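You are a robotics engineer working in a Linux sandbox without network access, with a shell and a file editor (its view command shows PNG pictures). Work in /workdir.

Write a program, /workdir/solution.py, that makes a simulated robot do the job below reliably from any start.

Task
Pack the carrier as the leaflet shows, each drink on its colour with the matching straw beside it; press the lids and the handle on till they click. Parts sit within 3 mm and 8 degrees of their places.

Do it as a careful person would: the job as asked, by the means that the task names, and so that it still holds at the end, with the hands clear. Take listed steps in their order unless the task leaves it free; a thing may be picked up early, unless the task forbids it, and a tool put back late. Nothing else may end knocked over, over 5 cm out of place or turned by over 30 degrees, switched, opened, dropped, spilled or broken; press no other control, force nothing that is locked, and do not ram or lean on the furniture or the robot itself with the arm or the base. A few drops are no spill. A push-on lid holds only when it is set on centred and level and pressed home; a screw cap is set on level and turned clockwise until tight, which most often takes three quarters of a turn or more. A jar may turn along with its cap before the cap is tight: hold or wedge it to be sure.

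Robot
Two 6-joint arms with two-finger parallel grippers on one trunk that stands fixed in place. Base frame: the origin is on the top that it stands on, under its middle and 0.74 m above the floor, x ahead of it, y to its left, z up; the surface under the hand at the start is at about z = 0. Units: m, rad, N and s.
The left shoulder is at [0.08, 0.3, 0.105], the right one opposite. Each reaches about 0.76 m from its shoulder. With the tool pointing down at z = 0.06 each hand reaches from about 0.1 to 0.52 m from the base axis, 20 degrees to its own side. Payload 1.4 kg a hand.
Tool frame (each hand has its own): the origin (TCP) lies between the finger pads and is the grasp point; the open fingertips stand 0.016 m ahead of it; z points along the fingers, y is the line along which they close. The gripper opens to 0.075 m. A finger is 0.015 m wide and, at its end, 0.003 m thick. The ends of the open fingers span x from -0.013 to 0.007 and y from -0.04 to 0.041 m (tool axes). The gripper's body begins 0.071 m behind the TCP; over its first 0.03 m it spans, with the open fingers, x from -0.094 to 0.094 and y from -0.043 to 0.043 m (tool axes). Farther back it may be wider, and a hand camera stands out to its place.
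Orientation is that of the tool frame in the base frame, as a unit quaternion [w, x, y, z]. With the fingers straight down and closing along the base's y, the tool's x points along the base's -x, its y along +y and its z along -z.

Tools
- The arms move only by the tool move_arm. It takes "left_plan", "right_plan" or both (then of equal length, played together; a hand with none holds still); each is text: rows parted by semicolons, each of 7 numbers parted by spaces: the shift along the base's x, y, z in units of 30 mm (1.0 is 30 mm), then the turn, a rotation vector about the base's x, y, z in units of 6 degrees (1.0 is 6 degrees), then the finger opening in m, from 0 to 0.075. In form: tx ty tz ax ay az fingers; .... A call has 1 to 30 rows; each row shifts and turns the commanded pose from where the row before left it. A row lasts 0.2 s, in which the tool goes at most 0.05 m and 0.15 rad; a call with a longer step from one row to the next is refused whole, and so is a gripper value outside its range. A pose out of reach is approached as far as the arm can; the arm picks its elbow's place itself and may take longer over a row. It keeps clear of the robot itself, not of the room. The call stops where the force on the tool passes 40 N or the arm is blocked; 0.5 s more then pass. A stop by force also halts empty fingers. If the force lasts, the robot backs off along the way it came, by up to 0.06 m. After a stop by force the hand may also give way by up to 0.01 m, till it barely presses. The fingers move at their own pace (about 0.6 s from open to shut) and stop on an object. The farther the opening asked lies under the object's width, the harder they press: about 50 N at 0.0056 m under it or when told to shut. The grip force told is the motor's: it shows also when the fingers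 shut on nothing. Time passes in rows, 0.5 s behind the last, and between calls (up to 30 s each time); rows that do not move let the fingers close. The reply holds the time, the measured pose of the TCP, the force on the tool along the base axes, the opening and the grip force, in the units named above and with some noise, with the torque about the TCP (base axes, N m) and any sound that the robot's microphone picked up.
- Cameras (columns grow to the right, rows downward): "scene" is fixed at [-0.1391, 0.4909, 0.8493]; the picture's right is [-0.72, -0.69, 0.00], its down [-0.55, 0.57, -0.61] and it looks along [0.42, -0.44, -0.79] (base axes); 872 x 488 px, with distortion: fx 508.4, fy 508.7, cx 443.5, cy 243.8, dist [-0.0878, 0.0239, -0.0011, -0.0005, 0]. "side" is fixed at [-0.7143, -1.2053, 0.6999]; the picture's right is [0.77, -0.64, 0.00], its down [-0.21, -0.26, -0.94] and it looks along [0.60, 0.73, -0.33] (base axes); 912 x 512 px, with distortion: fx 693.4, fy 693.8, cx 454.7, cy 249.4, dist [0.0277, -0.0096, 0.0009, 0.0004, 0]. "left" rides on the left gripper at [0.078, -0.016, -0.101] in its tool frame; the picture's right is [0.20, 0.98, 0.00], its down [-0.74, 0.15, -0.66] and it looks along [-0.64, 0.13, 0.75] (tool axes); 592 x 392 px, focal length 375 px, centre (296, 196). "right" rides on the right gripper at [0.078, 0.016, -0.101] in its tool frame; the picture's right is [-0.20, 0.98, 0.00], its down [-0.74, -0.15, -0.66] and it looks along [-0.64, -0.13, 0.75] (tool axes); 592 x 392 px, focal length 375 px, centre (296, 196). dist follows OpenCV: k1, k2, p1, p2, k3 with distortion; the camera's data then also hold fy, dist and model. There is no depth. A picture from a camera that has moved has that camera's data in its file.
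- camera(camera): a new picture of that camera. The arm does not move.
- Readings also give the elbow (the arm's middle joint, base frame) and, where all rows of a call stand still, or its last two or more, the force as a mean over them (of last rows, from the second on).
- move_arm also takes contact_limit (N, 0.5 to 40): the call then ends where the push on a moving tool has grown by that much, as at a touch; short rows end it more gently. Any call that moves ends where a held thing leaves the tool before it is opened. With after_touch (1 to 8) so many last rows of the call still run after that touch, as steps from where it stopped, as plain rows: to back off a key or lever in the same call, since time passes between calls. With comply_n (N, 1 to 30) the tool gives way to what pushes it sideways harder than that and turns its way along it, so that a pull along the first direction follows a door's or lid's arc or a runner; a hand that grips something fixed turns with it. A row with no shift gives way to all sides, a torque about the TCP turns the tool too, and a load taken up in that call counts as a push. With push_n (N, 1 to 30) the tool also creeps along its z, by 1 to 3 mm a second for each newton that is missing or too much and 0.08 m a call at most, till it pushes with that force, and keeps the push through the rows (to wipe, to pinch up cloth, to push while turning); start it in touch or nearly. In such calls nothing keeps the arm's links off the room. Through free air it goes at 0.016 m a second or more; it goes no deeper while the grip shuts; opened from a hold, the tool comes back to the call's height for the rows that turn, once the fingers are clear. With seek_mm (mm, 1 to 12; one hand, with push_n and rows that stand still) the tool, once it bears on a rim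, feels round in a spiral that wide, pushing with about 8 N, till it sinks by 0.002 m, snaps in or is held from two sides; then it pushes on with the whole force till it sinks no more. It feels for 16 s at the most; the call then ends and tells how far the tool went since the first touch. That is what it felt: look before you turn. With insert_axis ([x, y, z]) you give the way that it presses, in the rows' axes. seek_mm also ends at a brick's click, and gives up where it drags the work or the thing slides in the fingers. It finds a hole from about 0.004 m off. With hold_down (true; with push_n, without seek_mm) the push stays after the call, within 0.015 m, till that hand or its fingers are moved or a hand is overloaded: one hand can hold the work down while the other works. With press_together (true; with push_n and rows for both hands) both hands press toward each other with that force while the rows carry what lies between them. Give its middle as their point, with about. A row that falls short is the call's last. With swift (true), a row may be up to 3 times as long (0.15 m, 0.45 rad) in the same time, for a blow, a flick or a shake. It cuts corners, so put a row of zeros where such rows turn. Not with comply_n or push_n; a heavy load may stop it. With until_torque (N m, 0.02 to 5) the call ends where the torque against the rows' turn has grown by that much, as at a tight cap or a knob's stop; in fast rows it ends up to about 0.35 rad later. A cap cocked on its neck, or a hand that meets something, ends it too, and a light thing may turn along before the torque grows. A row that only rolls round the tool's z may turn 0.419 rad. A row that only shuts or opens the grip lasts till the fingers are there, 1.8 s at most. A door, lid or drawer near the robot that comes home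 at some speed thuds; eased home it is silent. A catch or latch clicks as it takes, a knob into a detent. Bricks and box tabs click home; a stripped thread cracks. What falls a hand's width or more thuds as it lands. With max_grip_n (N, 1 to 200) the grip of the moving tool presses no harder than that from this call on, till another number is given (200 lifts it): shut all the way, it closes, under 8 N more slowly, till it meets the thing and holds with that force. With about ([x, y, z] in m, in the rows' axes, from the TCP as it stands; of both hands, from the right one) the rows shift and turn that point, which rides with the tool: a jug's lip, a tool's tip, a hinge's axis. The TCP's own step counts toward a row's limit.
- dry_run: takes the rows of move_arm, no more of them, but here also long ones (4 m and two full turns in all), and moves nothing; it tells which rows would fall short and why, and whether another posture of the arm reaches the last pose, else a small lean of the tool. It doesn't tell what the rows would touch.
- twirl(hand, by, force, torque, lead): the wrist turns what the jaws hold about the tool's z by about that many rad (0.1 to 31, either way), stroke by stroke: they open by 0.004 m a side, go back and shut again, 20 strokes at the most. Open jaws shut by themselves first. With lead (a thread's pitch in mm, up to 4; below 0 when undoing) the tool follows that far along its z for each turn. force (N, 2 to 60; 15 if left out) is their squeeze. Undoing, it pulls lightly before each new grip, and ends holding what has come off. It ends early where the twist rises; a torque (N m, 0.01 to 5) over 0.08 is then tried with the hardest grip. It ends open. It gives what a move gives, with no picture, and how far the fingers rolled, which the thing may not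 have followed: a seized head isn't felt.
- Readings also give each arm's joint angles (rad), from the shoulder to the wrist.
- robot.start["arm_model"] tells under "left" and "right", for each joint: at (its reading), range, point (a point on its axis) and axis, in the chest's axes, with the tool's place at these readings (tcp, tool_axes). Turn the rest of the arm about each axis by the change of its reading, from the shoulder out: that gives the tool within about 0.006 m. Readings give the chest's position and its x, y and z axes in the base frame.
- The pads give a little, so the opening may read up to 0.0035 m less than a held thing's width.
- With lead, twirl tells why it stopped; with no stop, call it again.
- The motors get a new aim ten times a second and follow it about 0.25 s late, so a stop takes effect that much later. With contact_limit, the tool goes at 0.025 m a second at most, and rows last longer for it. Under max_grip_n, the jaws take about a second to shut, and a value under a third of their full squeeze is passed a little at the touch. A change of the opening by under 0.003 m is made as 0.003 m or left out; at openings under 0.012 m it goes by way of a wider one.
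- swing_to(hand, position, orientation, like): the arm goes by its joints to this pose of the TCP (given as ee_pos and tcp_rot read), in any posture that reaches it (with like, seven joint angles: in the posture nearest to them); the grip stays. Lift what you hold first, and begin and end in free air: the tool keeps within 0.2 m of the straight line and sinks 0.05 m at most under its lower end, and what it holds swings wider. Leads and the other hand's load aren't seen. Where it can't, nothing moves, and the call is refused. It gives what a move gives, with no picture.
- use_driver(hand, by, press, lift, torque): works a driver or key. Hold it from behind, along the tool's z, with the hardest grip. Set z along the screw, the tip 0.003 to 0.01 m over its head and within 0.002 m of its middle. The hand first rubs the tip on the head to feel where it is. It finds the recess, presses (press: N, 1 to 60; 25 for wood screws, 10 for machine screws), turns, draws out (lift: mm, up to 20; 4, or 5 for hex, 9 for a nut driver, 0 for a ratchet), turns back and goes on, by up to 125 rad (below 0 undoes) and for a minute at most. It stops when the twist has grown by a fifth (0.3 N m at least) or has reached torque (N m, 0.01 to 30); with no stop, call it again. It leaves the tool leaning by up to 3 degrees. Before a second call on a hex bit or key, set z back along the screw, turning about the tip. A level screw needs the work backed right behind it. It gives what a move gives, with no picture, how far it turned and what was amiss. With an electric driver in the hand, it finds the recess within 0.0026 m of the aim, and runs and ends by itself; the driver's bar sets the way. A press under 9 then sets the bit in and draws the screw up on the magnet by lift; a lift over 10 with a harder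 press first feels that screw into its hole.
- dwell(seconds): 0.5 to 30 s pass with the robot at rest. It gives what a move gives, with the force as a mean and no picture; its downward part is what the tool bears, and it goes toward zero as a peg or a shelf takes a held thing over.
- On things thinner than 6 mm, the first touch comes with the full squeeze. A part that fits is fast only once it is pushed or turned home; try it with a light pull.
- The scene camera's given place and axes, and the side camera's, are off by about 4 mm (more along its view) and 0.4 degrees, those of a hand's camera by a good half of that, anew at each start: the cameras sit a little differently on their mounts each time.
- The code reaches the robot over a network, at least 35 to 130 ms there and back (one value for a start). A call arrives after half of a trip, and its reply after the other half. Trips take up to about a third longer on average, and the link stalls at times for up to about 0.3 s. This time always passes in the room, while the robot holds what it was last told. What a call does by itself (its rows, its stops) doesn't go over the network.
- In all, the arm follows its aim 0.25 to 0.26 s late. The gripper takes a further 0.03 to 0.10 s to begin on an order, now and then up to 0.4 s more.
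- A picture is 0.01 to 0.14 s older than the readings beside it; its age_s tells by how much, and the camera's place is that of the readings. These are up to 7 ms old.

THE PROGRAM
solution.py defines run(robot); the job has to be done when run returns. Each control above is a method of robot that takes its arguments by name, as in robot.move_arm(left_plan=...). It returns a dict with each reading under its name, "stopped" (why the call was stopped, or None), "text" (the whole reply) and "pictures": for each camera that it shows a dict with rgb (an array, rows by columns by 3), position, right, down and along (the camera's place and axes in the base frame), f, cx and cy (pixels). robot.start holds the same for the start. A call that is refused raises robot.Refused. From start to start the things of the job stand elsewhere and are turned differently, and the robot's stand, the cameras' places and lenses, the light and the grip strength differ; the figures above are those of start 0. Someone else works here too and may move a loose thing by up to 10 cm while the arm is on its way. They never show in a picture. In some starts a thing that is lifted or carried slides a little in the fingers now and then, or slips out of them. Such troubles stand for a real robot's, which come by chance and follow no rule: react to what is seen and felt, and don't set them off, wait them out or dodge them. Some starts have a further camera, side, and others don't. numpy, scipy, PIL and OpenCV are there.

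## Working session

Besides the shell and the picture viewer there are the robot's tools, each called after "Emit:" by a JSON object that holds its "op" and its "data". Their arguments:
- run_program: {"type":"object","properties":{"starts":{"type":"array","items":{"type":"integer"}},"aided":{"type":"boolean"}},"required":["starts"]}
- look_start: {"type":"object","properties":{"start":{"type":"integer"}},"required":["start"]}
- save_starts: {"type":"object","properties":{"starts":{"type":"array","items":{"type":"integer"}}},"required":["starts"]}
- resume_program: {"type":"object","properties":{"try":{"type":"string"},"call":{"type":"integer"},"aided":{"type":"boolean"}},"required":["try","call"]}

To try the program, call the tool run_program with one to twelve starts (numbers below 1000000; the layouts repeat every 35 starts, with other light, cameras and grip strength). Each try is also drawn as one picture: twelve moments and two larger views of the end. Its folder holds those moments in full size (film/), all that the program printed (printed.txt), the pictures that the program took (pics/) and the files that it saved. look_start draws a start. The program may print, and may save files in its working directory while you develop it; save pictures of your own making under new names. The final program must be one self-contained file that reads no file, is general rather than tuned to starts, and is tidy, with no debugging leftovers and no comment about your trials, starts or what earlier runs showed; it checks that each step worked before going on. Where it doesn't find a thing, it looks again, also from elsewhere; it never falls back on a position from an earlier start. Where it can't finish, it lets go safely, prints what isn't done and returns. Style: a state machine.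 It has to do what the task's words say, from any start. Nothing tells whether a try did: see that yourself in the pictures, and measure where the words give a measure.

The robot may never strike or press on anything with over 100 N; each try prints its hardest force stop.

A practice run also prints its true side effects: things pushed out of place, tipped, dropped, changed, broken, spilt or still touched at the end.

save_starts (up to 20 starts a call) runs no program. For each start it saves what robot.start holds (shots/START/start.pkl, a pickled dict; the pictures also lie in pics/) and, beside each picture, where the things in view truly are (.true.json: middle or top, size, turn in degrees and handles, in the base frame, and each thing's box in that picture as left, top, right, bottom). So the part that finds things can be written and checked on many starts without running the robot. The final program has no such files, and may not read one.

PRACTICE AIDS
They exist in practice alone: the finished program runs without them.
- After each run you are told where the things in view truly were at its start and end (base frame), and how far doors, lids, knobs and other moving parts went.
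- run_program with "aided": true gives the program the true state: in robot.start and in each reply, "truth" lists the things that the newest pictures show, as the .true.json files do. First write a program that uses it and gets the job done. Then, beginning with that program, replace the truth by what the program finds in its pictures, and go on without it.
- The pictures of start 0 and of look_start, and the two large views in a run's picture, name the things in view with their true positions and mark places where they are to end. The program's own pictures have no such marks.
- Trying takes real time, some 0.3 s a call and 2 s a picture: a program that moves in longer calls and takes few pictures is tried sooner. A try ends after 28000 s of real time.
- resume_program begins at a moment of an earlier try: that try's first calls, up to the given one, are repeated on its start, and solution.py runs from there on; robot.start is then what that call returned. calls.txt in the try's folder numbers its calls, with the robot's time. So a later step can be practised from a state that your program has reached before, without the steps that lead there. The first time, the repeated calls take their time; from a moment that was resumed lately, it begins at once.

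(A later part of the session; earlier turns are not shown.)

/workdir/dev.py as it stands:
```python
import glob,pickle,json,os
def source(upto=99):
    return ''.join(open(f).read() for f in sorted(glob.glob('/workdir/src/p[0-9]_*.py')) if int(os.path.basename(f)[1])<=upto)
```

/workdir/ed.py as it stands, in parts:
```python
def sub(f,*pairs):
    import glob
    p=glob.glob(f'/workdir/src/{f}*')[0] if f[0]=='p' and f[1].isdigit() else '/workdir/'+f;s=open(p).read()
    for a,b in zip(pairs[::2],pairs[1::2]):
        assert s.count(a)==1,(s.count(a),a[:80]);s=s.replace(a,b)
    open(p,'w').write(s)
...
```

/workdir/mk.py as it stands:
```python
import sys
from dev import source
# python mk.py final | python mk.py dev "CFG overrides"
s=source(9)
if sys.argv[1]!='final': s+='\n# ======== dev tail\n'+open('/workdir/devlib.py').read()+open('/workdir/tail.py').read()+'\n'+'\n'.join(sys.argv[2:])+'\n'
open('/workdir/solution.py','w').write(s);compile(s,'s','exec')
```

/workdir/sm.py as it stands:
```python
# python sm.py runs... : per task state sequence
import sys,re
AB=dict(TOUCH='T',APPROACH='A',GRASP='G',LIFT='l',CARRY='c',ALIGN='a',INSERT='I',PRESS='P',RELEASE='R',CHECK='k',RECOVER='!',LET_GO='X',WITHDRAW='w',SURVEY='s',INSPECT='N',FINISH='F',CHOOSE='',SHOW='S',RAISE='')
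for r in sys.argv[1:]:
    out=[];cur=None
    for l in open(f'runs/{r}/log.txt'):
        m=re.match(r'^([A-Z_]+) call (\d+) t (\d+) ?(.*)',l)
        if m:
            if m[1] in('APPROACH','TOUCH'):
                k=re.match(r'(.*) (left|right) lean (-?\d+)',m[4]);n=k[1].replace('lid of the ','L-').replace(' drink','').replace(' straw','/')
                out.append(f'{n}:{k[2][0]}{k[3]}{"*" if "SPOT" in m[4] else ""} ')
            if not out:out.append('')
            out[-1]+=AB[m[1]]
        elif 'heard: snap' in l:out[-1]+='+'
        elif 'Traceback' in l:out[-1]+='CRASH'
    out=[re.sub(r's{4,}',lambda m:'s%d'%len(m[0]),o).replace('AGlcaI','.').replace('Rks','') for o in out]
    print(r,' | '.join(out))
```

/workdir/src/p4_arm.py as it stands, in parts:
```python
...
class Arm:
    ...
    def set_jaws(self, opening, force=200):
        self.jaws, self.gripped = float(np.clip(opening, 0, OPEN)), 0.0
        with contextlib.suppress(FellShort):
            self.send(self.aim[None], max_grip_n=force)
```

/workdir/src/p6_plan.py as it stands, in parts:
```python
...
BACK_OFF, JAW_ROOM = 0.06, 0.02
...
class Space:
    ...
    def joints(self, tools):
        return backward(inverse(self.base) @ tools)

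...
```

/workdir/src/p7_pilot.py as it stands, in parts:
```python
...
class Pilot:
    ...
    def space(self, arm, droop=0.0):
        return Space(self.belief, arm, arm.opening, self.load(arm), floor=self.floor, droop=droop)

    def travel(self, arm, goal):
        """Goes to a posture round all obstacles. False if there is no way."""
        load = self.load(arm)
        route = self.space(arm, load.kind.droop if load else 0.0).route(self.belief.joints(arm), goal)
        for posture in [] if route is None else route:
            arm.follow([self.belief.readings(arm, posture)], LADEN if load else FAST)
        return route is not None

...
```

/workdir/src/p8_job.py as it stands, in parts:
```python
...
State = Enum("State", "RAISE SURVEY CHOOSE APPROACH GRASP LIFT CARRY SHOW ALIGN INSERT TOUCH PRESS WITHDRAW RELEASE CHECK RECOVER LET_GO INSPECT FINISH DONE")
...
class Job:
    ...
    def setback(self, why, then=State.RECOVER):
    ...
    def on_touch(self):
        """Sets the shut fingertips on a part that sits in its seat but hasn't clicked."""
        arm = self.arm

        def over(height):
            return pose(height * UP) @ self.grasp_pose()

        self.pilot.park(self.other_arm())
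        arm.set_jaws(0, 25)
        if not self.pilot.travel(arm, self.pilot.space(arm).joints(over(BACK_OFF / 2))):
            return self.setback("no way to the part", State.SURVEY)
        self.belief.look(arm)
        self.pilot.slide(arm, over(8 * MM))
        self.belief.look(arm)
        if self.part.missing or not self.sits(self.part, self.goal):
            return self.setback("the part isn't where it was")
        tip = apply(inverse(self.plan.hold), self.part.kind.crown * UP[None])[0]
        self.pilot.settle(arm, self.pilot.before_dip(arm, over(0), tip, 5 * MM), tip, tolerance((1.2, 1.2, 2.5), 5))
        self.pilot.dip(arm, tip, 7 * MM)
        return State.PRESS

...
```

```bash
cd /workdir && python sm.py 026_start80 026_start92 && n=$(grep -n "held thing left" runs/026_start80/log.txt | head -1 | cut -d: -f1) && sed -n "$((n-30)),$((n+40))p" runs/026_start80/log.txt | grep -v "^   send" | cut -c1-260
```

```text
026_start80 s12 | pink:l7 . | green:l7 . | yellow:l7 . | blue:l7 . | L-pink:l15 .waIwaIP+ | L-green:l15 .PwaIP+ | L-yellow:l15 .P+ | L-blue:l22 .P+ | ice pack:l15 . | bottle:l-7 . | pink/:l53 . | green/:l38 . | yellow/:l45 . | blue/:r22 . | handle:l68 .P | handle:l15 T!s | handle:l15 TP+NF
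026_start92 s13 | green:l15 . | pink:l7 . | blue:l7 . | yellow:l7 . | L-green:l15 .P+ | L-pink:l15 .P+ | L-blue:l22 .P+ | L-yellow:l15 .P+ | bottle:l-0 . | ice pack:l22 . | green/:l38 . | pink/:l53 . | blue/:r22 . | yellow/:l45 . | handle:r75 A!ss | handle:l68 .P | handle:l20 TP+NF
     lid 3 n 34 sup 0.76 nis 3 [ 0.8 -0.2 -0.1] [-0.  -0.1  0.1]
     lid 4 n 75 sup 0.75 nis 1 [ 0.4  0.1 -0.2] [-0.  -0.1 -0. ]
     green straw n 46 sup 0.89 nis 6 [ 0.5 -0.4 -0.3] [0.1 0.1 0.1]
     pink straw n 55 sup 1.00 nis 11 [ 0.1  0.1 -0.1] [-0.2  0.3  0.1]
     handle n 252 sup 0.96 nis 1 [-0.7  0.8  0.1] [0.1 0.3 0.3]
  look 150 left 0.6s part handle seen 1 true [347. 224.  79.] tilt 0 yaw -96.0 err-vs-host [0.4 0.5 0.2] | off [-0.   0.5 -0.3] tilt 0.4 doubt [0.6 0.6 0.3] missing [] unknown 0
PRESS call 558 t 929 handle left lean 68 grip (0, 0, 134)  op 17.2
     lid 2 n 43 sup 0.88 nis 2 [-0.3  0.1  0.3] [-0.1 -0.1 -0. ]
     lid 3 n 34 sup 0.79 nis 2 [ 0.2 -0.2  0.4] [-0.1 -0.   0. ]
     lid 4 n 74 sup 0.74 nis 1 [ 0.  -0.3  0.2] [-0. -0. -0.]
     green straw n 47 sup 0.89 nis 0 [-0.  0. -0.] [0. 0. 0.]
     pink straw n 56 sup 1.00 nis 8 [-0.3 -0.3  0.2] [-0.1  0.2 -0. ]
     handle n 252 sup 0.97 nis 1 [-0.6  0.8  0.1] [0.1 0.2 0.2]
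  look 151 left 0.6s part handle seen 1 true [347. 224.  79.] tilt 0 yaw -96.0 err-vs-host [0.4 0.4 0.5] | off [0.1 0.6 0. ] tilt 0.4 doubt [0.5 0.6 0.3] missing [] unknown 0
RELEASE call 560 t 931 handle left lean 68 grip (0, 0, 134)  op 17.2
CHECK call 562 t 936 handle left lean 68 grip (0, 0, 134)  op 29.3
     lid 1 n 25 sup 1.00 nis 2 [-0.5 -0.1  0.1] [-0.   0.  -0.1]
     lid 4 n 57 sup 0.75 nis 2 [-0.4 -0.1  0.2] [ 0.  0. -0.]
     green straw n 44 sup 1.00 nis 2 [-0.3  0.1  0.1] [ 0.   0.1 -0. ]
     pink straw n 49 sup 1.00 nis 6 [ 0.4  0.2 -0. ] [0. 0. 0.]
     handle n 94 sup 0.96 nis 0 [ 0.5  0.  -0.1] [ 0.1 -0.2  0.4]
  look 152 left 0.3s part handle seen 1 true [347. 224.  79.] tilt 0 yaw -96.0 err-vs-host [ 0.  -0.   0.4] | off [-0.  0. -0.] tilt 0.1 doubt [0.5 0.7 0.3] missing [] unknown 0
SETBACK set down, to be taken up another way
SURVEY call 563 t 936 handle left lean 68 grip (0, 0, 134)  op 29.3
CHOOSE call 563 t 936 handle left lean 68 grip (0, 0, 134)  op 29.3
TOUCH call 563 t 936 handle left lean 15 grip None  op 29.3
   TEXT stopped in row 6 (left hand): the held thing left the tool; the commanded pose is now the measured one ['stopped in row 6 (left hand): the held thing left the tool; the commanded pose is now the measured one']
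SETBACK the left arm stopped in row 6 (left hand): the held thing left the tool; the commanded pose is now the measured one
RECOVER call 565 t 940 handle left lean 15 grip None  op 0.0
SURVEY call 568 t 945 handle left lean 15 grip None  op 10.1
CHOOSE call 568 t 945 handle left lean 15 grip None  op 10.1
TOUCH call 568 t 945 handle left lean 15 grip None  op 10.1
     carrier n 79 sup 0.95 nis 4 [-0.3  0.5  0.1] [ 0.1 -0.   0.2]
     pink drink n 69 sup 0.77 nis 0 [-0.2 -0.   0. ] [0. 0. 0.]
     lid 1 n 161 sup 0.95 nis 0 [ 0.1  0.1 -0.1] [ 0. -0.  0.]
     lid 3 n 167 sup 0.98 nis 0 [ 0.  -0.3  0.1] [-0.  0.  0.]
     lid 4 n 41 sup 0.95 nis 2 [-0.1  0.1 -0.1] [0.1 0.  0. ]
     green straw n 77 sup 0.97 nis 2 [ 0.5 -0.3 -0.5] [-0.2 -0.1 -0. ]
     pink straw n 65 sup 0.98 nis 2 [-0.3 -0.1 -0.3] [-0.  -0.1 -0. ]
     handle n 71 sup 1.00 nis 3 [-0.1 -0.6  0.1] [ 0.  -0.  -0.1]
  look 153 left 0.5s part handle seen 1 true [347. 224.  79.] tilt 0 yaw -96.0 err-vs-host [ 0.5 -0.1  0.5] | off [-0.   0.4  0. ] tilt 0.1 doubt [0.5 0.6 0.3] missing [] unknown 0
     carrier n 79 sup 0.97 nis 9 [ 1.  -0.5 -0.1] [-0.1 -0.1 -0.1]
     green drink n 52 sup 0.92 nis 2 [ 0.4 -0.2  0. ] [-0.1  0.  -0. ]
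     pink drink n 70 sup 0.86 nis 0 [ 0.2  0.1 -0. ] [ 0. -0. -0.]
     lid 1 n 163 sup 0.96 nis 0 [-0.2  0.  -0.1] [ 0. -0. -0.]
     lid 3 n 173 sup 0.96 nis 1 [-0.4  0.1  0. ] [ 0. -0. -0.]
     lid 4 n 77 sup 0.88 nis 1 [-0.3  0.1 -0.2] [0. 0. 0.]
     green straw n 85 sup 0.99 nis 3 [ 0.1  0.1 -0.5] [-0.2 -0.1 -0. ]
     pink straw n 69 sup 0.90 nis 3 [-0.3 -0.1 -0.4] [ 0.  -0.2 -0. ]
     handle n 74 sup 1.00 nis 2 [-0.2  0.  -0.1] [-0.  -0.1 -0. ]
  look 154 left 0.5s part handle seen 1 true [347. 224.  79.] tilt 0 yaw -96.0 err-vs-host [ 0.5 -0.1  0.4] | off [-0.   0.4 -0. ] tilt 0.1 doubt [0.5 0.6 0.3] missing [] unknown 0
  settle 4 steps [-0.9 -0.9 -1.8] [-0.6 -1.7 -0.5] -> [-0.7  0.7  1.9] [-0.5 -2.1 -0.1] 1.2
PRESS call 578 t 957 handle left lean 15 grip None  op 0.0
   TEXT None ['heard: snap']
```

```bash
cd /workdir && n=$(grep -n "SETBACK the part isn't" runs/026_start92/log.txt | head -1 | cut -d: -f1) && sed -n "$((n-5)),$((n+12))p" runs/026_start92/log.txt | grep -v "^   send" | cut -c1-230; grep -h "TEXT" runs/026_*/log.txt | cut -c1-110 | sort | uniq -c | sort -rn | head
```

```text
  look 128 left 0.4s part yellow straw seen 1 true [308. 312.  82.] tilt 0 yaw -29.0 err-vs-host [0.4 0.3 1.3] | off [-0.3  0.2  0.1] tilt 0.2 doubt [0.5 0.7 0.3] missing [] unknown 0
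SURVEY call 433 t 699 yellow straw left lean 45 grip (0, 0, 85)  op 22.8
CHOOSE call 433 t 699 yellow straw left lean 45 grip (0, 0, 85)  op 22.8
APPROACH call 433 t 699 handle right lean 75 grip (0, 0, 134)  op 23.0
  look 129 right 0.2s part handle seen 0 true [ 380. -179.   74.] tilt 2 yaw -90.0 err-vs-host [-1.4 -9.  -0.6] missing ['handle'] unknown 0
SETBACK the part isn't where it was
RECOVER call 440 t 715 handle right lean 75 grip (0, 0, 134)  op 38.0
SURVEY call 443 t 721 handle right lean 75 grip (0, 0, 134)  op 47.8
     handle n 107 sup 0.97 nis 3 [ 5.2 -0.6 -0.1] [ 0.9 -1.  -5.9]
  SHIFT handle table [ 4.5 -1.   0.1] [ 0.7 -0.7 -5.9]
  look 130 right 0.2s part handle seen 1 true [ 380. -181.   74.] tilt 0 yaw -90.0 err-vs-host [ 0.1 -3.2 -0.6] missing [] unknown 0
SURVEY call 445 t 725 handle right lean 75 grip (0, 0, 134)  op 47.8
CHOOSE call 445 t 725 handle right lean 75 grip (0, 0, 134)  op 47.8
APPROACH call 445 t 725 handle left lean 68 grip (0, 0, 134)  op 22.8
     handle n 85 sup 0.98 nis 6 [4.5 3.4 0.2] [ 0.5 -1.   0.5]
  look 131 left 0.2s part handle seen 1 true [ 380. -181.   74.] tilt 0 yaw -90.0 err-vs-host [-2.3 -1.3 -0.5] missing [] unknown 0
     handle n 148 sup 0.99 nis 1 [ 1.1  0.8 -0.2] [-0.1 -0.5  0.2]
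  look 132 left 0.2s part handle seen 1 true [ 380. -181.   74.] tilt 0 yaw -90.0 err-vs-host [-2.7 -1.2 -0.5] missing [] unknown 0
     50    TEXT None ['heard: snap']
      1    TEXT stopped in row 6 (left hand): the held thing left the tool; the commanded pose is now the measured one
```

```bash
cd /workdir && n=$(grep -n "held thing left" runs/026_start80/log.txt | head -1 | cut -d: -f1) && sed -n "$((n-22)),$((n+8))p" runs/026_start80/log.txt | grep -v "^     " | cut -c1-220; sed -n 558,570p runs/026_start80/calls.txt; python - <<'E'
import cv2,numpy as np
ims=[cv2.imread('runs/026_start80/ov/%03d.jpg'%k) for k in (151,152,153)]
cv2.imwrite('view/h80.png',np.hstack([cv2.resize(i,(592,392)) for i in ims]))
E
```

```text
  look 151 left 0.6s part handle seen 1 true [347. 224.  79.] tilt 0 yaw -96.0 err-vs-host [0.4 0.4 0.5] | off [0.1 0.6 0. ] tilt 0.4 doubt [0.5 0.6 0.3] missing [] unknown 0
RELEASE call 560 t 931 handle left lean 68 grip (0, 0, 134)  op 17.2
   send 1 tcp [347.1 231.6 142.2] lag [ 1.8  5.7 -2.3  1.4 -0.1 -3.6] F [-1.8  0.4  0.7] op 29.3
   send 14 tcp [293.1 238.  160.1] lag [-20.5  -1.4 -34.5  32.8  23.  -13.1] F [ 3.2  1.7 -2.3] op 29.3
CHECK call 562 t 936 handle left lean 68 grip (0, 0, 134)  op 29.3
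  look 152 left 0.3s part handle seen 1 true [347. 224.  79.] tilt 0 yaw -96.0 err-vs-host [ 0.  -0.   0.4] | off [-0.  0. -0.] tilt 0.1 doubt [0.5 0.7 0.3] missing [] unknown 0
SETBACK set down, to be taken up another way
SURVEY call 563 t 936 handle left lean 68 grip (0, 0, 134)  op 29.3
CHOOSE call 563 t 936 handle left lean 68 grip (0, 0, 134)  op 29.3
TOUCH call 563 t 936 handle left lean 15 grip None  op 29.3
   send 1 tcp [292.3 238.1 160.7] lag [-12.7  -3.2 -28.2  23.9  15.  -10.1] F [1.2 0.4 0.6] op 17.2
   TEXT stopped in row 6 (left hand): the held thing left the tool; the commanded pose is now the measured one ['stopped in row 6 (left hand): the held thing left the tool; the commanded pose is now the measured one']
   send 13 tcp [312.7 234.6 186.1] lag [0. 0. 0. 0. 0. 0.] F [0.2 0.4 0.6] op 0.0
SETBACK the left arm stopped in row 6 (left hand): the held thing left the tool; the commanded pose is now the measured one
RECOVER call 565 t 940 handle left lean 15 grip None  op 0.0
SURVEY call 568 t 945 handle left lean 15 grip None  op 10.1
CHOOSE call 568 t 945 handle left lean 15 grip None  op 10.1
TOUCH call 568 t 945 handle left lean 15 grip None  op 10.1
   send 1 tcp [271.7 236.2 227.5] lag [ -9.8  -6.5 -17.7  19.9  16.3 -10. ] F [ 0.4  1.1 -4. ] op 0.0
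   send 9 tcp [348.7 232.5 193.5] lag [  1.6  16.  -21.9  17.7  -9.2   7. ] F [-4.6 -0.1 -3.8] op 0.0
558 929.2 s camera
559 930.8 s move_arm
560 930.9 s camera
561 932.5 s move_arm
562 936.0 s move_arm
563 936.1 s camera
564 937.9 s move_arm
565 940.5 s move_arm
566 941.3 s move_arm
567 942.3 s move_arm
568 945.2 s move_arm
569 946.2 s move_arm
570 948.7 s move_arm
```

View /workdir/view/h80.png

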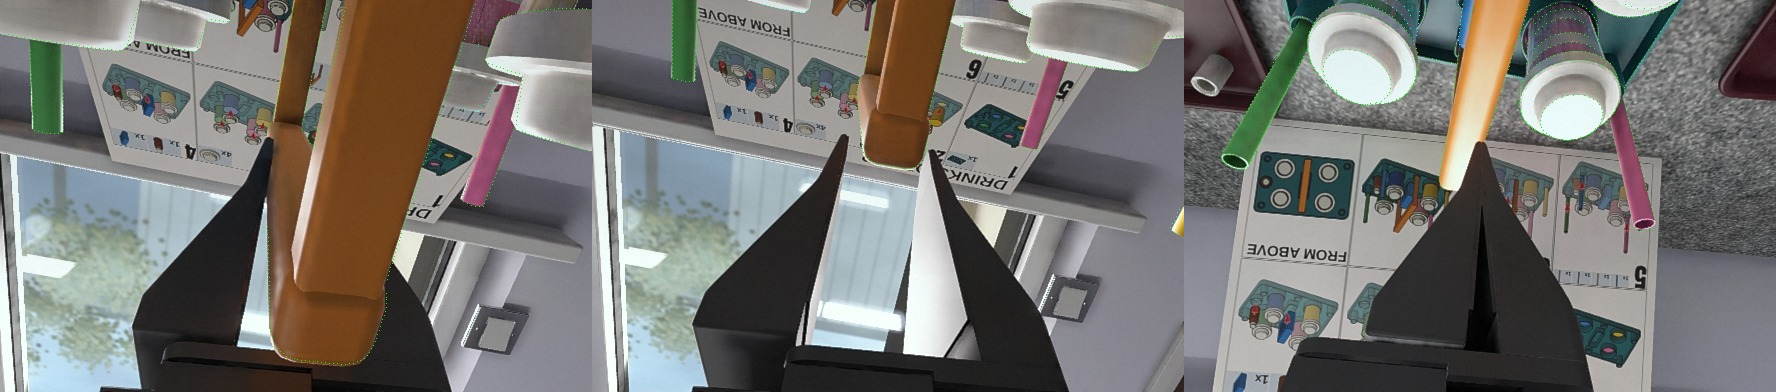

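```bash
cd /workdir && for f in runs/0{15,17,19,21,24,26}_*/log.txt; do grep -A1 "^TOUCH" $f | grep "send 1 " | sed "s/.*op //" | tr '\n' ' ' ; done; echo; grep -l "held thing left" runs/*/log.txt; cat ed.py; grep -n "set_jaws" src/*.py
```

```text
0.0 0.0 0.0 0.0 0.3 0.0 0.0 0.0 0.0 17.2 0.0 0.0 0.0 0.0 0.0 
runs/021_start60/log.txt
runs/026_start80/log.txt
def sub(f,*pairs):
    import glob
    p=glob.glob(f'/workdir/src/{f}*')[0] if f[0]=='p' and f[1].isdigit() else '/workdir/'+f;s=open(p).read()
    for a,b in zip(pairs[::2],pairs[1::2]):
        assert s.count(a)==1,(s.count(a),a[:80]);s=s.replace(a,b)
    open(p,'w').write(s)
def cut(f,start,end,new):
    import glob
    p=glob.glob(f'/workdir/src/{f}*')[0] if f[0]=='p' and f[1].isdigit() else '/workdir/'+f;s=open(p).read()
    assert s.count(start)==1,(s.count(start),start);i=s.index(start);j=len(s) if end is None else s.index(end,i+1);open(p,'w').write(s[:i]+new+s[j:])
src/p4_arm.py:125:    def set_jaws(self, opening, force=200):
src/p8_job.py:168:            arm.set_jaws(OPEN)
src/p8_job.py:218:        arm.set_jaws(self.plan.opening)
src/p8_job.py:238:        arm.set_jaws(0, part.kind.squeeze)
src/p8_job.py:327:        arm.set_jaws(0, 25)
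src/p8_job.py:371:            arm.set_jaws(arm.opening + JAW_ROOM * (0.6 if self.goal.host else 1), self.part.kind.squeeze)
src/p8_job.py:403:        arm.set_jaws(max(self.plan.opening, arm.opening + JAW_ROOM / 2))
src/p8_job.py:411:        self.arm.set_jaws(self.plan.opening)
src/p8_job.py:431:                    arm.set_jaws(arm.opening + JAW_ROOM)
```

```bash
cd /workdir && cat > e19.py <<'E'
from ed import *
sub('p8','''        arm.set_jaws(0, 25)
        if not self.pilot.travel(arm, self.pilot.space(arm).joints(over(BACK_OFF / 2))):
            return self.setback("no way to the part", State.SURVEY)
''','''        if not self.pilot.travel(arm, self.pilot.space(arm).joints(over(BACK_OFF / 2))):
            return self.setback("no way to the part", State.SURVEY)
        arm.set_jaws(0, 25)
''')
E
python e19.py && python mk.py dev "MAX_REC=25" && cp -r src src_bak8 && echo ok
```

```text
ok
```

Emit:
{"op": "run_program", "data": {"starts": [80,94,95,96,97,98,99,100,101,102,103,104], "aided": true}}

```text
start 80: the program ran to its end; ended at 938 s after 555 calls; force stops 0; side effects: none; picture: runs/027_start80/film.png
truly, at the start (base frame, m): cup carrier middle [0.347, 0.224, 0.022], turned -96.0 degrees; jelly drink middle [0.193, 0.488, 0.046], turned -87.0 degrees; wide straw middle [0.47, -0.085, 0.078], turned -90.0 degrees; jelly drink middle [0.272, 0.608, 0.046], turned -87.0 degrees; wide straw middle [0.47, 0.005, 0.078], turned -90.0 degrees; jelly drink middle [0.278, 0.493, 0.046], turned -87.0 degrees; wide straw middle [0.47, -0.13, 0.078], turned -90.0 degrees; jelly drink middle [0.187, 0.603, 0.046], turned -87.0 degrees; wide straw middle [0.47, -0.04, 0.078], turned -90.0 degrees; tall ice pack middle [0.367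, 0.613, 0.038], turned -87.0 degrees; syrup bottle middle [0.373, 0.498, 0.039], turned -87.0 degrees; drink lid middle [0.265, -0.007, 0.014], turned -90.0 degrees; drink lid middle [0.265, -0.095, 0.014], turned -90.0 degrees; drink lid middle [0.36, -0.007, 0.014], turned -90.0 degrees; drink lid middle [0.36, -0.095, 0.014], turned -90.0 degrees; carrier handle middle [0.38, -0.18, 0.074], turned -90.0 degrees
truly, at the end (base frame, m): cup carrier middle [0.347, 0.224, 0.022], turned -96.0 degrees; jelly drink middle [0.395, 0.28, 0.05], turned -123.0 degrees; wide straw middle [0.424, 0.328, 0.082], turned -65.0 degrees; jelly drink middle [0.383, 0.16, 0.05], turned -167.0 degrees; wide straw middle [0.402, 0.107, 0.082], turned -66.0 degrees; jelly drink middle [0.309, 0.29, 0.05], turned -137.0 degrees; wide straw middle [0.293, 0.341, 0.082], turned -7.0 degrees; jelly drink middle [0.297, 0.168, 0.05], turned 177.0 degrees; wide straw middle [0.27, 0.121, 0.082], turned -51.0 degrees; tall ice pack middle [0.347, 0.225, 0.042], turned -96.0 degrees; syrup bottle middle [0.337, 0.118, 0.043], turned 57.0 degrees; drink lid middle [0.383, 0.16, 0.097], turned -50.0 degrees; drink lid middle [0.309, 0.29, 0.097], turned -19.0 degrees; drink lid middle [0.395, 0.28, 0.097], turned -38.0 degrees; drink lid middle [0.297, 0.168, 0.097], turned -110.0 degrees; carrier handle middle [0.347, 0.224, 0.078], turned -96.0 degrees
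handle: set down, to be taken up another way
done 15 calls 555 looks 153

start 94: the program ran to its end; ended at 1095 s after 688 calls; force stops 0; side effects: none; picture: runs/027_start94/film.png
truly, at the start (base frame, m): cup carrier middle [0.33, 0.185, 0.022], turned -10.0 degrees; jelly drink middle [0.208, 0.484, 0.046], turned -96.0 degrees; wide straw middle [0.47, -0.085, 0.078], turned -90.0 degrees; jelly drink middle [0.304, 0.59, 0.046], turned -96.0 degrees; wide straw middle [0.47, 0.005, 0.078], turned -90.0 degrees; jelly drink middle [0.293, 0.475, 0.046], turned -96.0 degrees; wide straw middle [0.47, -0.13, 0.078], turned -90.0 degrees; jelly drink middle [0.22, 0.598, 0.046], turned -96.0 degrees; wide straw middle [0.47, -0.04, 0.078], turned -90.0 degrees; tall ice pack middle [0.399, 0.58, 0.038], turned -96.0 degrees; syrup bottle middle [0.387, 0.466, 0.039], turned -96.0 degrees; drink lid middle [0.265, -0.007, 0.014], turned -90.0 degrees; drink lid middle [0.265, -0.095, 0.014], turned -90.0 degrees; drink lid middle [0.36, -0.007, 0.014], turned -90.0 degrees; drink lid middle [0.36, -0.095, 0.014], turned -90.0 degrees; carrier handle middle [0.38, -0.18, 0.074], turned -90.0 degrees
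truly, at the end (base frame, m): cup carrier middle [0.33, 0.185, 0.022], turned -10.0 degrees; jelly drink middle [0.277, 0.238, 0.05], turned -135.0 degrees; wide straw middle [0.232, 0.268, 0.082], turned -26.0 degrees; jelly drink middle [0.397, 0.218, 0.05], turned -150.0 degrees; wide straw middle [0.451, 0.231, 0.082], turned -40.0 degrees; jelly drink middle [0.263, 0.154, 0.05], turned -166.0 degrees; wide straw middle [0.209, 0.139, 0.082], turned -98.0 degrees; jelly drink middle [0.383, 0.133, 0.05], turned 180.0 degrees; wide straw middle [0.428, 0.101, 0.082], turned -55.0 degrees; tall ice pack middle [0.33, 0.186, 0.042], turned 170.0 degrees; syrup bottle middle [0.435, 0.167, 0.043], turned 179.0 degrees; drink lid middle [0.383, 0.133, 0.097], turned -54.0 degrees; drink lid middle [0.277, 0.238, 0.097], turned -55.0 degrees; drink lid middle [0.397, 0.218, 0.097], turned -70.0 degrees; drink lid middle [0.263, 0.154, 0.097], turned -115.0 degrees; carrier handle middle [0.33, 0.185, 0.078], turned -10.0 degrees
yellow straw: the part doesn't go in, and the other hand can't see it there
yellow straw: the part doesn't go in, and the other hand can't see it there
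yellow straw: the part doesn't go in, and the other hand can't see it there
yellow straw: set down, to be taken up another way
handle: set down, to be taken up another way
done 15 calls 688 looks 194

start 95: the program ran to its end; ended at 829 s after 521 calls; force stops 0; side effects: none; picture: runs/027_start95/film.png
truly, at the start (base frame, m): cup carrier middle [0.315, 0.067, 0.022], turned 16.0 degrees; jelly drink middle [0.262, 0.302, 0.046], turned -89.0 degrees; wide straw middle [0.47, -0.285, 0.078], turned -90.0 degrees; jelly drink middle [0.345, 0.419, 0.046], turned -89.0 degrees; wide straw middle [0.47, -0.195, 0.078], turned -90.0 degrees; jelly drink middle [0.347, 0.304, 0.046], turned -89.0 degrees; wide straw middle [0.47, -0.331, 0.078], turned -90.0 degrees; jelly drink middle [0.26, 0.417, 0.046], turned -89.0 degrees; wide straw middle [0.47, -0.24, 0.078], turned -90.0 degrees; tall ice pack middle [0.44, 0.421, 0.038], turned -89.0 degrees; syrup bottle middle [0.442, 0.306, 0.039], turned -89.0 degrees; drink lid middle [0.265, -0.207, 0.014], turned -90.0 degrees; drink lid middle [0.265, -0.295, 0.014], turned -90.0 degrees; drink lid middle [0.36, -0.207, 0.014], turned -90.0 degrees; drink lid middle [0.36, -0.295, 0.014], turned -90.0 degrees; carrier handle middle [0.38, -0.38, 0.074], turned -90.0 degrees
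truly, at the end (base frame, m): cup carrier middle [0.315, 0.067, 0.022], turned 16.0 degrees; jelly drink middle [0.244, 0.092, 0.05], turned -132.0 degrees; wide straw middle [0.19, 0.099, 0.082], turned -14.0 degrees; jelly drink middle [0.361, 0.126, 0.05], turned -148.0 degrees; wide straw middle [0.403, 0.161, 0.082], turned -58.0 degrees; jelly drink middle [0.268, 0.01, 0.05], turned -147.0 degrees; wide straw middle [0.227, -0.028, 0.082], turned -29.0 degrees; jelly drink middle [0.384, 0.044, 0.05], turned -162.0 degrees; wide straw middle [0.44, 0.035, 0.082], turned -44.0 degrees; tall ice pack middle [0.314, 0.068, 0.042], turned -164.0 degrees; syrup bottle middle [0.417, 0.098, 0.043], turned -117.0 degrees; drink lid middle [0.361, 0.126, 0.097], turned -31.0 degrees; drink lid middle [0.268, 0.01, 0.097], turned -74.0 degrees; drink lid middle [0.384, 0.044, 0.097], turned -74.0 degrees; drink lid middle [0.244, 0.092, 0.097], turned -28.0 degrees; carrier handle middle [0.315, 0.067, 0.078], turned 16.0 degrees
lid of the pink drink: the part isn't where it was
done 15 calls 521 looks 147

start 96: the program ran to its end; ended at 862 s after 520 calls; force stops 0; side effects: none; picture: runs/027_start96/film.png
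truly, at the start (base frame, m): cup carrier middle [0.343, 0.023, 0.022], turned 94.0 degrees; jelly drink middle [0.266, 0.273, 0.046], turned -86.0 degrees; wide straw middle [0.47, -0.285, 0.078], turned -90.0 degrees; jelly drink middle [0.343, 0.393, 0.046], turned -86.0 degrees; wide straw middle [0.47, -0.195, 0.078], turned -90.0 degrees; jelly drink middle [0.35, 0.278, 0.046], turned -86.0 degrees; wide straw middle [0.469, -0.33, 0.078], turned -90.0 degrees; jelly drink middle [0.258, 0.387, 0.046], turned -86.0 degrees; wide straw middle [0.47, -0.24, 0.078], turned -90.0 degrees; tall ice pack middle [0.438, 0.399, 0.038], turned -86.0 degrees; syrup bottle middle [0.445, 0.284, 0.039], turned -86.0 degrees; drink lid middle [0.265, -0.207, 0.014], turned -90.0 degrees; drink lid middle [0.265, -0.295, 0.014], turned -90.0 degrees; drink lid middle [0.36, -0.207, 0.014], turned -90.0 degrees; drink lid middle [0.36, -0.295, 0.014], turned -90.0 degrees; carrier handle middle [0.38, -0.38, 0.074], turned -90.0 degrees
truly, at the end (base frame, m): cup carrier middle [0.343, 0.023, 0.022], turned 94.0 degrees; jelly drink middle [0.304, -0.039, 0.05], turned -141.0 degrees; wide straw middle [0.284, -0.092, 0.082], turned -41.0 degrees; jelly drink middle [0.297, 0.081, 0.05], turned -126.0 degrees; wide straw middle [0.27, 0.129, 0.082], turned -29.0 degrees; jelly drink middle [0.389, -0.033, 0.05], turned -127.0 degrees; wide straw middle [0.416, -0.083, 0.082], turned -56.0 degrees; jelly drink middle [0.381, 0.089, 0.05], turned -141.0 degrees; wide straw middle [0.401, 0.139, 0.082], turned -54.0 degrees; tall ice pack middle [0.343, 0.023, 0.042], turned -86.0 degrees; syrup bottle middle [0.336, 0.129, 0.043], turned 113.0 degrees; drink lid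 middle [0.381, 0.089, 0.097], turned -11.0 degrees; drink lid middle [0.304, -0.039, 0.097], turned -99.0 degrees; drink lid middle [0.389, -0.033, 0.097], turned -71.0 degrees; drink lid middle [0.297, 0.081, 0.097], turned -11.0 degrees; carrier handle middle [0.343, 0.023, 0.078], turned -86.0 degrees
done 15 calls 520 looks 154

start 97: the program ran to its end; ended at 762 s after 464 calls; force stops 0; side effects: none; picture: runs/027_start97/film.png
truly, at the start (base frame, m): cup carrier middle [0.37, 0.012, 0.022], turned -82.0 degrees; jelly drink middle [0.229, 0.264, 0.046], turned -92.0 degrees; wide straw middle [0.47, -0.34, 0.078], turned -90.0 degrees; jelly drink middle [0.317, 0.377, 0.046], turned -92.0 degrees; wide straw middle [0.471, -0.25, 0.078], turned -91.0 degrees; jelly drink middle [0.313, 0.262, 0.046], turned -92.0 degrees; wide straw middle [0.469, -0.385, 0.078], turned -91.0 degrees; jelly drink middle [0.232, 0.379, 0.046], turned -92.0 degrees; wide straw middle [0.471, -0.295, 0.078], turned -91.0 degrees; tall ice pack middle [0.412, 0.374, 0.038], turned -92.0 degrees; syrup bottle middle [0.408, 0.259, 0.039], turned -92.0 degrees; drink lid middle [0.266, -0.259, 0.014], turned -91.0 degrees; drink lid middle [0.265, -0.347, 0.014], turned -91.0 degrees; drink lid middle [0.361, -0.26, 0.014], turned -91.0 degrees; drink lid middle [0.36, -0.348, 0.014], turned -91.0 degrees; carrier handle middle [0.378, -0.433, 0.074], turned -91.0 degrees
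truly, at the end (base frame, m): cup carrier middle [0.37, 0.012, 0.022], turned -82.0 degrees; jelly drink middle [0.404, 0.079, 0.05], turned -144.0 degrees; wide straw middle [0.42, 0.13, 0.082], turned -38.0 degrees; jelly drink middle [0.42, -0.042, 0.05], turned -144.0 degrees; wide straw middle [0.45, -0.089, 0.082], turned 66.0 degrees; jelly drink middle [0.318, 0.067, 0.05], turned -100.0 degrees; wide straw middle [0.289, 0.113, 0.082], turned 36.0 degrees; jelly drink middle [0.336, -0.055, 0.05], turned 155.0 degrees; wide straw middle [0.319, -0.107, 0.082], turned -23.0 degrees; tall ice pack middle [0.371, 0.012, 0.042], turned -82.0 degrees; syrup bottle middle [0.385, -0.095, 0.043], turned -130.0 degrees; drink lid middle [0.404, 0.079, 0.097], turned -24.0 degrees; drink lid middle [0.318, 0.067, 0.097], turned -23.0 degrees; drink lid middle [0.42, -0.042, 0.097], turned -69.0 degrees; drink lid middle [0.336, -0.055, 0.097], turned -40.0 degrees; carrier handle middle [0.37, 0.012, 0.078], turned -82.0 degrees
done 15 calls 464 looks 137

start 98: the program ran to its end; ended at 873 s after 547 calls; force stops 0; side effects: none; picture: runs/027_start98/film.png
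truly, at the start (base frame, m): cup carrier middle [0.369, 0.219, 0.022], turned -101.0 degrees; jelly drink middle [0.204, 0.471, 0.046], turned -81.0 degrees; wide straw middle [0.47, -0.085, 0.078], turned -90.0 degrees; jelly drink middle [0.269, 0.598, 0.046], turned -81.0 degrees; wide straw middle [0.47, 0.005, 0.078], turned -90.0 degrees; jelly drink middle [0.288, 0.484, 0.046], turned -81.0 degrees; wide straw middle [0.47, -0.13, 0.078], turned -90.0 degrees; jelly drink middle [0.185, 0.584, 0.046], turned -81.0 degrees; wide straw middle [0.47, -0.04, 0.078], turned -90.0 degrees; tall ice pack middle [0.363, 0.613, 0.038], turned -81.0 degrees; syrup bottle middle [0.381, 0.499, 0.039], turned -81.0 degrees; drink lid middle [0.265, -0.007, 0.014], turned -90.0 degrees; drink lid middle [0.265, -0.095, 0.014], turned -90.0 degrees; drink lid middle [0.36, -0.007, 0.014], turned -90.0 degrees; drink lid middle [0.36, -0.095, 0.014], turned -90.0 degrees; carrier handle middle [0.38, -0.18, 0.074], turned -90.0 degrees
truly, at the end (base frame, m): cup carrier middle [0.369, 0.219, 0.022], turned -101.0 degrees; jelly drink middle [0.422, 0.27, 0.05], turned -136.0 degrees; wide straw middle [0.456, 0.316, 0.082], turned -71.0 degrees; jelly drink middle [0.4, 0.152, 0.05], turned -166.0 degrees; wide straw middle [0.413, 0.098, 0.082], turned -41.0 degrees; jelly drink middle [0.338, 0.288, 0.05], turned -136.0 degrees; wide straw middle [0.327, 0.341, 0.082], turned -26.0 degrees; jelly drink middle [0.317, 0.168, 0.05], turned 179.0 degrees; wide straw middle [0.282, 0.123, 0.082], turned -70.0 degrees; tall ice pack middle [0.37, 0.219, 0.042], turned -101.0 degrees; syrup bottle middle [0.348, 0.115, 0.043], turned 73.0 degrees; drink lid middle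 [0.4, 0.152, 0.097], turned -28.0 degrees; drink lid middle [0.317, 0.168, 0.097], turned 17.0 degrees; drink lid middle [0.422, 0.27, 0.097], turned -42.0 degrees; drink lid middle [0.338, 0.288, 0.097], turned -87.0 degrees; carrier handle middle [0.369, 0.219, 0.078], turned -101.0 degrees
handle: set down, to be taken up another way
done 15 calls 547 looks 147

start 99: the program ran to its end; ended at 950 s after 557 calls; force stops 0; side effects: none; picture: runs/027_start99/film.png
truly, at the start (base frame, m): cup carrier middle [0.33, 0.047, 0.022], turned 39.0 degrees; jelly drink middle [0.244, 0.294, 0.046], turned -88.0 degrees; wide straw middle [0.47, -0.285, 0.078], turned -90.0 degrees; jelly drink middle [0.325, 0.412, 0.046], turned -88.0 degrees; wide straw middle [0.47, -0.195, 0.078], turned -90.0 degrees; jelly drink middle [0.329, 0.297, 0.046], turned -88.0 degrees; wide straw middle [0.47, -0.33, 0.078], turned -90.0 degrees; jelly drink middle [0.24, 0.409, 0.046], turned -88.0 degrees; wide straw middle [0.47, -0.24, 0.078], turned -90.0 degrees; tall ice pack middle [0.42, 0.416, 0.038], turned -88.0 degrees; syrup bottle middle [0.424, 0.301, 0.039], turned -88.0 degrees; drink lid middle [0.265, -0.207, 0.014], turned -90.0 degrees; drink lid middle [0.265, -0.295, 0.014], turned -90.0 degrees; drink lid middle [0.36, -0.207, 0.014], turned -90.0 degrees; drink lid middle [0.36, -0.295, 0.014], turned -90.0 degrees; carrier handle middle [0.38, -0.38, 0.074], turned -90.0 degrees
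truly, at the end (base frame, m): cup carrier middle [0.33, 0.047, 0.022], turned 39.0 degrees; jelly drink middle [0.255, 0.042, 0.05], turned -153.0 degrees; wide straw middle [0.202, 0.029, 0.082], turned -83.0 degrees; jelly drink middle [0.35, 0.119, 0.05], turned -154.0 degrees; wide straw middle [0.375, 0.169, 0.082], turned -51.0 degrees; jelly drink middle [0.31, -0.023, 0.05], turned -138.0 degrees; wide straw middle [0.285, -0.074, 0.082], turned -51.0 degrees; jelly drink middle [0.404, 0.053, 0.05], turned -153.0 degrees; wide straw middle [0.458, 0.067, 0.082], turned -51.0 degrees; tall ice pack middle [0.331, 0.047, 0.042], turned -141.0 degrees; syrup bottle middle [0.413, 0.114, 0.043], turned 11.0 degrees; drink lid middle [0.35, 0.119, 0.097], turned -67.0 degrees; drink lid middle [0.31, -0.023, 0.097], turned -52.0 degrees; drink lid middle [0.404, 0.053, 0.097], turned -64.0 degrees; drink lid middle [0.255, 0.042, 0.097], turned -36.0 degrees; carrier handle middle [0.33, 0.047, 0.078], turned -141.0 degrees
handle: set down, to be taken up another way
handle: set down, to be taken up another way
done 15 calls 557 looks 163

start 100: the program ran to its end; ended at 761 s after 474 calls; force stops 0; side effects: none; picture: runs/027_start100/film.png
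truly, at the start (base frame, m): cup carrier middle [0.332, -0.005, 0.022], turned -20.0 degrees; jelly drink middle [0.234, 0.259, 0.046], turned -81.0 degrees; wide straw middle [0.47, -0.285, 0.078], turned -90.0 degrees; jelly drink middle [0.301, 0.386, 0.046], turned -81.0 degrees; wide straw middle [0.47, -0.195, 0.078], turned -90.0 degrees; jelly drink middle [0.318, 0.272, 0.046], turned -81.0 degrees; wide straw middle [0.47, -0.33, 0.078], turned -90.0 degrees; jelly drink middle [0.217, 0.373, 0.046], turned -81.0 degrees; wide straw middle [0.47, -0.24, 0.078], turned -90.0 degrees; tall ice pack middle [0.395, 0.4, 0.038], turned -81.0 degrees; syrup bottle middle [0.412, 0.286, 0.039], turned -81.0 degrees; drink lid middle [0.265, -0.207, 0.014], turned -90.0 degrees; drink lid middle [0.265, -0.295, 0.014], turned -90.0 degrees; drink lid middle [0.36, -0.207, 0.014], turned -90.0 degrees; drink lid middle [0.36, -0.295, 0.014], turned -90.0 degrees; carrier handle middle [0.38, -0.38, 0.074], turned -90.0 degrees
truly, at the end (base frame, m): cup carrier middle [0.332, -0.005, 0.022], turned -20.0 degrees; jelly drink middle [0.289, 0.057, 0.05], turned -147.0 degrees; wide straw middle [0.25, 0.094, 0.082], turned -5.0 degrees; jelly drink middle [0.403, 0.017, 0.05], turned -132.0 degrees; wide straw middle [0.459, 0.02, 0.082], turned -124.0 degrees; jelly drink middle [0.261, -0.024, 0.05], turned -146.0 degrees; wide straw middle [0.206, -0.03, 0.082], turned -110.0 degrees; jelly drink middle [0.374, -0.065, 0.05], turned 168.0 degrees; wide straw middle [0.415, -0.104, 0.082], turned 70.0 degrees; tall ice pack middle [0.332, -0.004, 0.042], turned 160.0 degrees; syrup bottle middle [0.433, -0.041, 0.043], turned -146.0 degrees; drink lid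 middle [0.374, -0.065, 0.097], turned -50.0 degrees; drink lid middle [0.289, 0.057, 0.097], turned -65.0 degrees; drink lid middle [0.403, 0.017, 0.097], turned -20.0 degrees; drink lid middle [0.261, -0.024, 0.097], turned -3.0 degrees; carrier handle middle [0.332, -0.005, 0.078], turned -20.0 degrees
done 15 calls 474 looks 139

start 101: the program ran to its end; ended at 957 s after 582 calls; force stops 0; side effects: none; picture: runs/027_start101/film.png
truly, at the start (base frame, m): cup carrier middle [0.325, 0.198, 0.022], turned 178.0 degrees; jelly drink middle [0.2, 0.507, 0.046], turned -100.0 degrees; wide straw middle [0.47, -0.085, 0.078], turned -90.0 degrees; jelly drink middle [0.303, 0.606, 0.046], turned -100.0 degrees; wide straw middle [0.47, 0.005, 0.078], turned -90.0 degrees; jelly drink middle [0.283, 0.493, 0.046], turned -100.0 degrees; wide straw middle [0.47, -0.13, 0.078], turned -90.0 degrees; jelly drink middle [0.219, 0.621, 0.046], turned -100.0 degrees; wide straw middle [0.47, -0.04, 0.078], turned -90.0 degrees; tall ice pack middle [0.396, 0.59, 0.038], turned -100.0 degrees; syrup bottle middle [0.377, 0.477, 0.039], turned -100.0 degrees; drink lid middle [0.265, -0.007, 0.014], turned -90.0 degrees; drink lid middle [0.265, -0.095, 0.014], turned -90.0 degrees; drink lid middle [0.36, -0.007, 0.014], turned -90.0 degrees; drink lid middle [0.36, -0.095, 0.014], turned -90.0 degrees; carrier handle middle [0.38, -0.18, 0.074], turned -90.0 degrees
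truly, at the end (base frame, m): cup carrier middle [0.325, 0.198, 0.022], turned 178.0 degrees; jelly drink middle [0.383, 0.151, 0.05], turned -178.0 degrees; wide straw middle [0.433, 0.128, 0.082], turned -62.0 degrees; jelly drink middle [0.261, 0.158, 0.05], turned -177.0 degrees; wide straw middle [0.212, 0.137, 0.082], turned -92.0 degrees; jelly drink middle [0.387, 0.238, 0.05], turned -147.0 degrees; wide straw middle [0.439, 0.258, 0.082], turned -92.0 degrees; jelly drink middle [0.266, 0.243, 0.05], turned 168.0 degrees; wide straw middle [0.217, 0.269, 0.082], turned -62.0 degrees; tall ice pack middle [0.324, 0.198, 0.042], turned 178.0 degrees; syrup bottle middle [0.219, 0.202, 0.043], turned -29.0 degrees; drink lid middle [0.383, 0.151, 0.097], turned -63.0 degrees; drink lid middle [0.266, 0.243, 0.097], turned -45.0 degrees; drink lid middle [0.387, 0.238, 0.097], turned -62.0 degrees; drink lid middle [0.261, 0.158, 0.097], turned -107.0 degrees; carrier handle middle [0.325, 0.198, 0.078], turned -3.0 degrees
blue straw: the part doesn't go in, and the other hand can't see it there
handle: set down, to be taken up another way
done 15 calls 582 looks 158

start 102: the program ran to its end; ended at 814 s after 528 calls; force stops 0; side effects: none; picture: runs/027_start102/film.png
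truly, at the start (base frame, m): cup carrier middle [0.318, 0.233, 0.022], turned -7.0 degrees; jelly drink middle [0.214, 0.467, 0.046], turned -77.0 degrees; wide straw middle [0.47, -0.085, 0.078], turned -90.0 degrees; jelly drink middle [0.272, 0.597, 0.046], turned -77.0 degrees; wide straw middle [0.47, 0.005, 0.078], turned -90.0 degrees; jelly drink middle [0.297, 0.485, 0.046], turned -77.0 degrees; wide straw middle [0.47, -0.13, 0.078], turned -90.0 degrees; jelly drink middle [0.189, 0.579, 0.046], turned -77.0 degrees; wide straw middle [0.47, -0.04, 0.078], turned -90.0 degrees; tall ice pack middle [0.365, 0.618, 0.038], turned -77.0 degrees; syrup bottle middle [0.39, 0.506, 0.039], turned -77.0 degrees; drink lid middle [0.265, -0.007, 0.014], turned -90.0 degrees; drink lid middle [0.265, -0.095, 0.014], turned -90.0 degrees; drink lid middle [0.36, -0.007, 0.014], turned -90.0 degrees; drink lid middle [0.36, -0.095, 0.014], turned -90.0 degrees; carrier handle middle [0.38, -0.18, 0.074], turned -90.0 degrees
truly, at the end (base frame, m): cup carrier middle [0.318, 0.233, 0.022], turned -7.0 degrees; jelly drink middle [0.263, 0.284, 0.05], turned -130.0 degrees; wide straw middle [0.217, 0.313, 0.082], turned 8.0 degrees; jelly drink middle [0.383, 0.269, 0.05], turned -144.0 degrees; wide straw middle [0.437, 0.285, 0.082], turned -38.0 degrees; jelly drink middle [0.252, 0.199, 0.05], turned -129.0 degrees; wide straw middle [0.2, 0.182, 0.082], turned -83.0 degrees; jelly drink middle [0.372, 0.183, 0.05], turned -160.0 degrees; wide straw middle [0.42, 0.154, 0.082], turned -53.0 degrees; tall ice pack middle [0.319, 0.234, 0.042], turned 173.0 degrees; syrup bottle middle [0.425, 0.22, 0.043], turned 156.0 degrees; drink lid middle [0.372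, 0.183, 0.097], turned -52.0 degrees; drink lid middle [0.263, 0.284, 0.097], turned -5.0 degrees; drink lid middle [0.383, 0.269, 0.097], turned -67.0 degrees; drink lid middle [0.252, 0.199, 0.097], turned -113.0 degrees; carrier handle middle [0.318, 0.233, 0.078], turned -7.0 degrees
handle: set down, to be taken up another way
done 15 calls 528 looks 151

start 103: the program ran to its end; ended at 764 s after 467 calls; force stops 0; side effects: none; picture: runs/027_start103/film.png
truly, at the start (base frame, m): cup carrier middle [0.322, 0.051, 0.022], turned 171.0 degrees; jelly drink middle [0.255, 0.285, 0.046], turned -89.0 degrees; wide straw middle [0.47, -0.285, 0.078], turned -90.0 degrees; jelly drink middle [0.338, 0.402, 0.046], turned -89.0 degrees; wide straw middle [0.47, -0.195, 0.078], turned -90.0 degrees; jelly drink middle [0.34, 0.287, 0.046], turned -89.0 degrees; wide straw middle [0.47, -0.33, 0.078], turned -90.0 degrees; jelly drink middle [0.253, 0.4, 0.046], turned -89.0 degrees; wide straw middle [0.47, -0.24, 0.078], turned -90.0 degrees; tall ice pack middle [0.433, 0.403, 0.038], turned -89.0 degrees; syrup bottle middle [0.435, 0.288, 0.039], turned -89.0 degrees; drink lid middle [0.265, -0.207, 0.014], turned -90.0 degrees; drink lid middle [0.265, -0.295, 0.014], turned -90.0 degrees; drink lid middle [0.36, -0.207, 0.014], turned -90.0 degrees; drink lid middle [0.36, -0.295, 0.014], turned -90.0 degrees; carrier handle middle [0.38, -0.38, 0.074], turned -90.0 degrees
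truly, at the end (base frame, m): cup carrier middle [0.322, 0.051, 0.022], turned 171.0 degrees; jelly drink middle [0.375, 0.0, 0.05], turned -142.0 degrees; wide straw middle [0.422, -0.031, 0.082], turned -54.0 degrees; jelly drink middle [0.254, 0.019, 0.05], turned -158.0 degrees; wide straw middle [0.203, 0.002, 0.082], turned -84.0 degrees; jelly drink middle [0.388, 0.085, 0.05], turned -128.0 degrees; wide straw middle [0.442, 0.1, 0.082], turned -38.0 degrees; jelly drink middle [0.267, 0.103, 0.05], turned -157.0 degrees; wide straw middle [0.222, 0.133, 0.082], turned -38.0 degrees; tall ice pack middle [0.322, 0.051, 0.042], turned 171.0 degrees; syrup bottle middle [0.217, 0.066, 0.043], turned 8.0 degrees; drink lid middle [0.375, 0.0, 0.097], turned -54.0 degrees; drink lid middle [0.267, 0.103, 0.097], turned -70.0 degrees; drink lid middle [0.388, 0.085, 0.097], turned -68.0 degrees; drink lid middle [0.254, 0.019, 0.097], turned 6.0 degrees; carrier handle middle [0.322, 0.051, 0.078], turned -9.0 degrees
done 15 calls 467 looks 137

start 104: the program ran to its end; ended at 798 s after 507 calls; force stops 0; side effects: none; picture: runs/027_start104/film.png
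truly, at the start (base frame, m): cup carrier middle [0.319, 0.194, 0.022], turned 175.0 degrees; jelly drink middle [0.203, 0.52, 0.046], turned -109.0 degrees; wide straw middle [0.47, -0.085, 0.078], turned -90.0 degrees; jelly drink middle [0.321, 0.601, 0.046], turned -109.0 degrees; wide straw middle [0.47, 0.005, 0.078], turned -90.0 degrees; jelly drink middle [0.284, 0.492, 0.046], turned -109.0 degrees; wide straw middle [0.47, -0.13, 0.078], turned -90.0 degrees; jelly drink middle [0.241, 0.629, 0.046], turned -109.0 degrees; wide straw middle [0.47, -0.04, 0.078], turned -90.0 degrees; tall ice pack middle [0.411, 0.57, 0.038], turned -109.0 degrees; syrup bottle middle [0.374, 0.461, 0.039], turned -109.0 degrees; drink lid middle [0.265, -0.007, 0.014], turned -90.0 degrees; drink lid middle [0.265, -0.095, 0.014], turned -90.0 degrees; drink lid middle [0.36, -0.007, 0.014], turned -90.0 degrees; drink lid middle [0.36, -0.095, 0.014], turned -90.0 degrees; carrier handle middle [0.38, -0.18, 0.074], turned -90.0 degrees
truly, at the end (base frame, m): cup carrier middle [0.319, 0.194, 0.022], turned 175.0 degrees; jelly drink middle [0.376, 0.147, 0.05], turned 172.0 degrees; wide straw middle [0.424, 0.118, 0.082], turned -50.0 degrees; jelly drink middle [0.255, 0.157, 0.05], turned 172.0 degrees; wide straw middle [0.202, 0.138, 0.082], turned -94.0 degrees; jelly drink middle [0.382, 0.232, 0.05], turned -143.0 degrees; wide straw middle [0.435, 0.25, 0.082], turned -79.0 degrees; jelly drink middle [0.261, 0.243, 0.05], turned 172.0 degrees; wide straw middle [0.215, 0.27, 0.082], turned -64.0 degrees; tall ice pack middle [0.318, 0.194, 0.042], turned 175.0 degrees; syrup bottle middle [0.213, 0.204, 0.043], turned 142.0 degrees; drink lid middle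 [0.376, 0.147, 0.097], turned -66.0 degrees; drink lid middle [0.261, 0.243, 0.097], turned 25.0 degrees; drink lid middle [0.382, 0.232, 0.097], turned -34.0 degrees; drink lid middle [0.255, 0.157, 0.097], turned -109.0 degrees; carrier handle middle [0.319, 0.194, 0.078], turned -5.0 degrees
handle: set down, to be taken up another way
done 15 calls 507 looks 147
```

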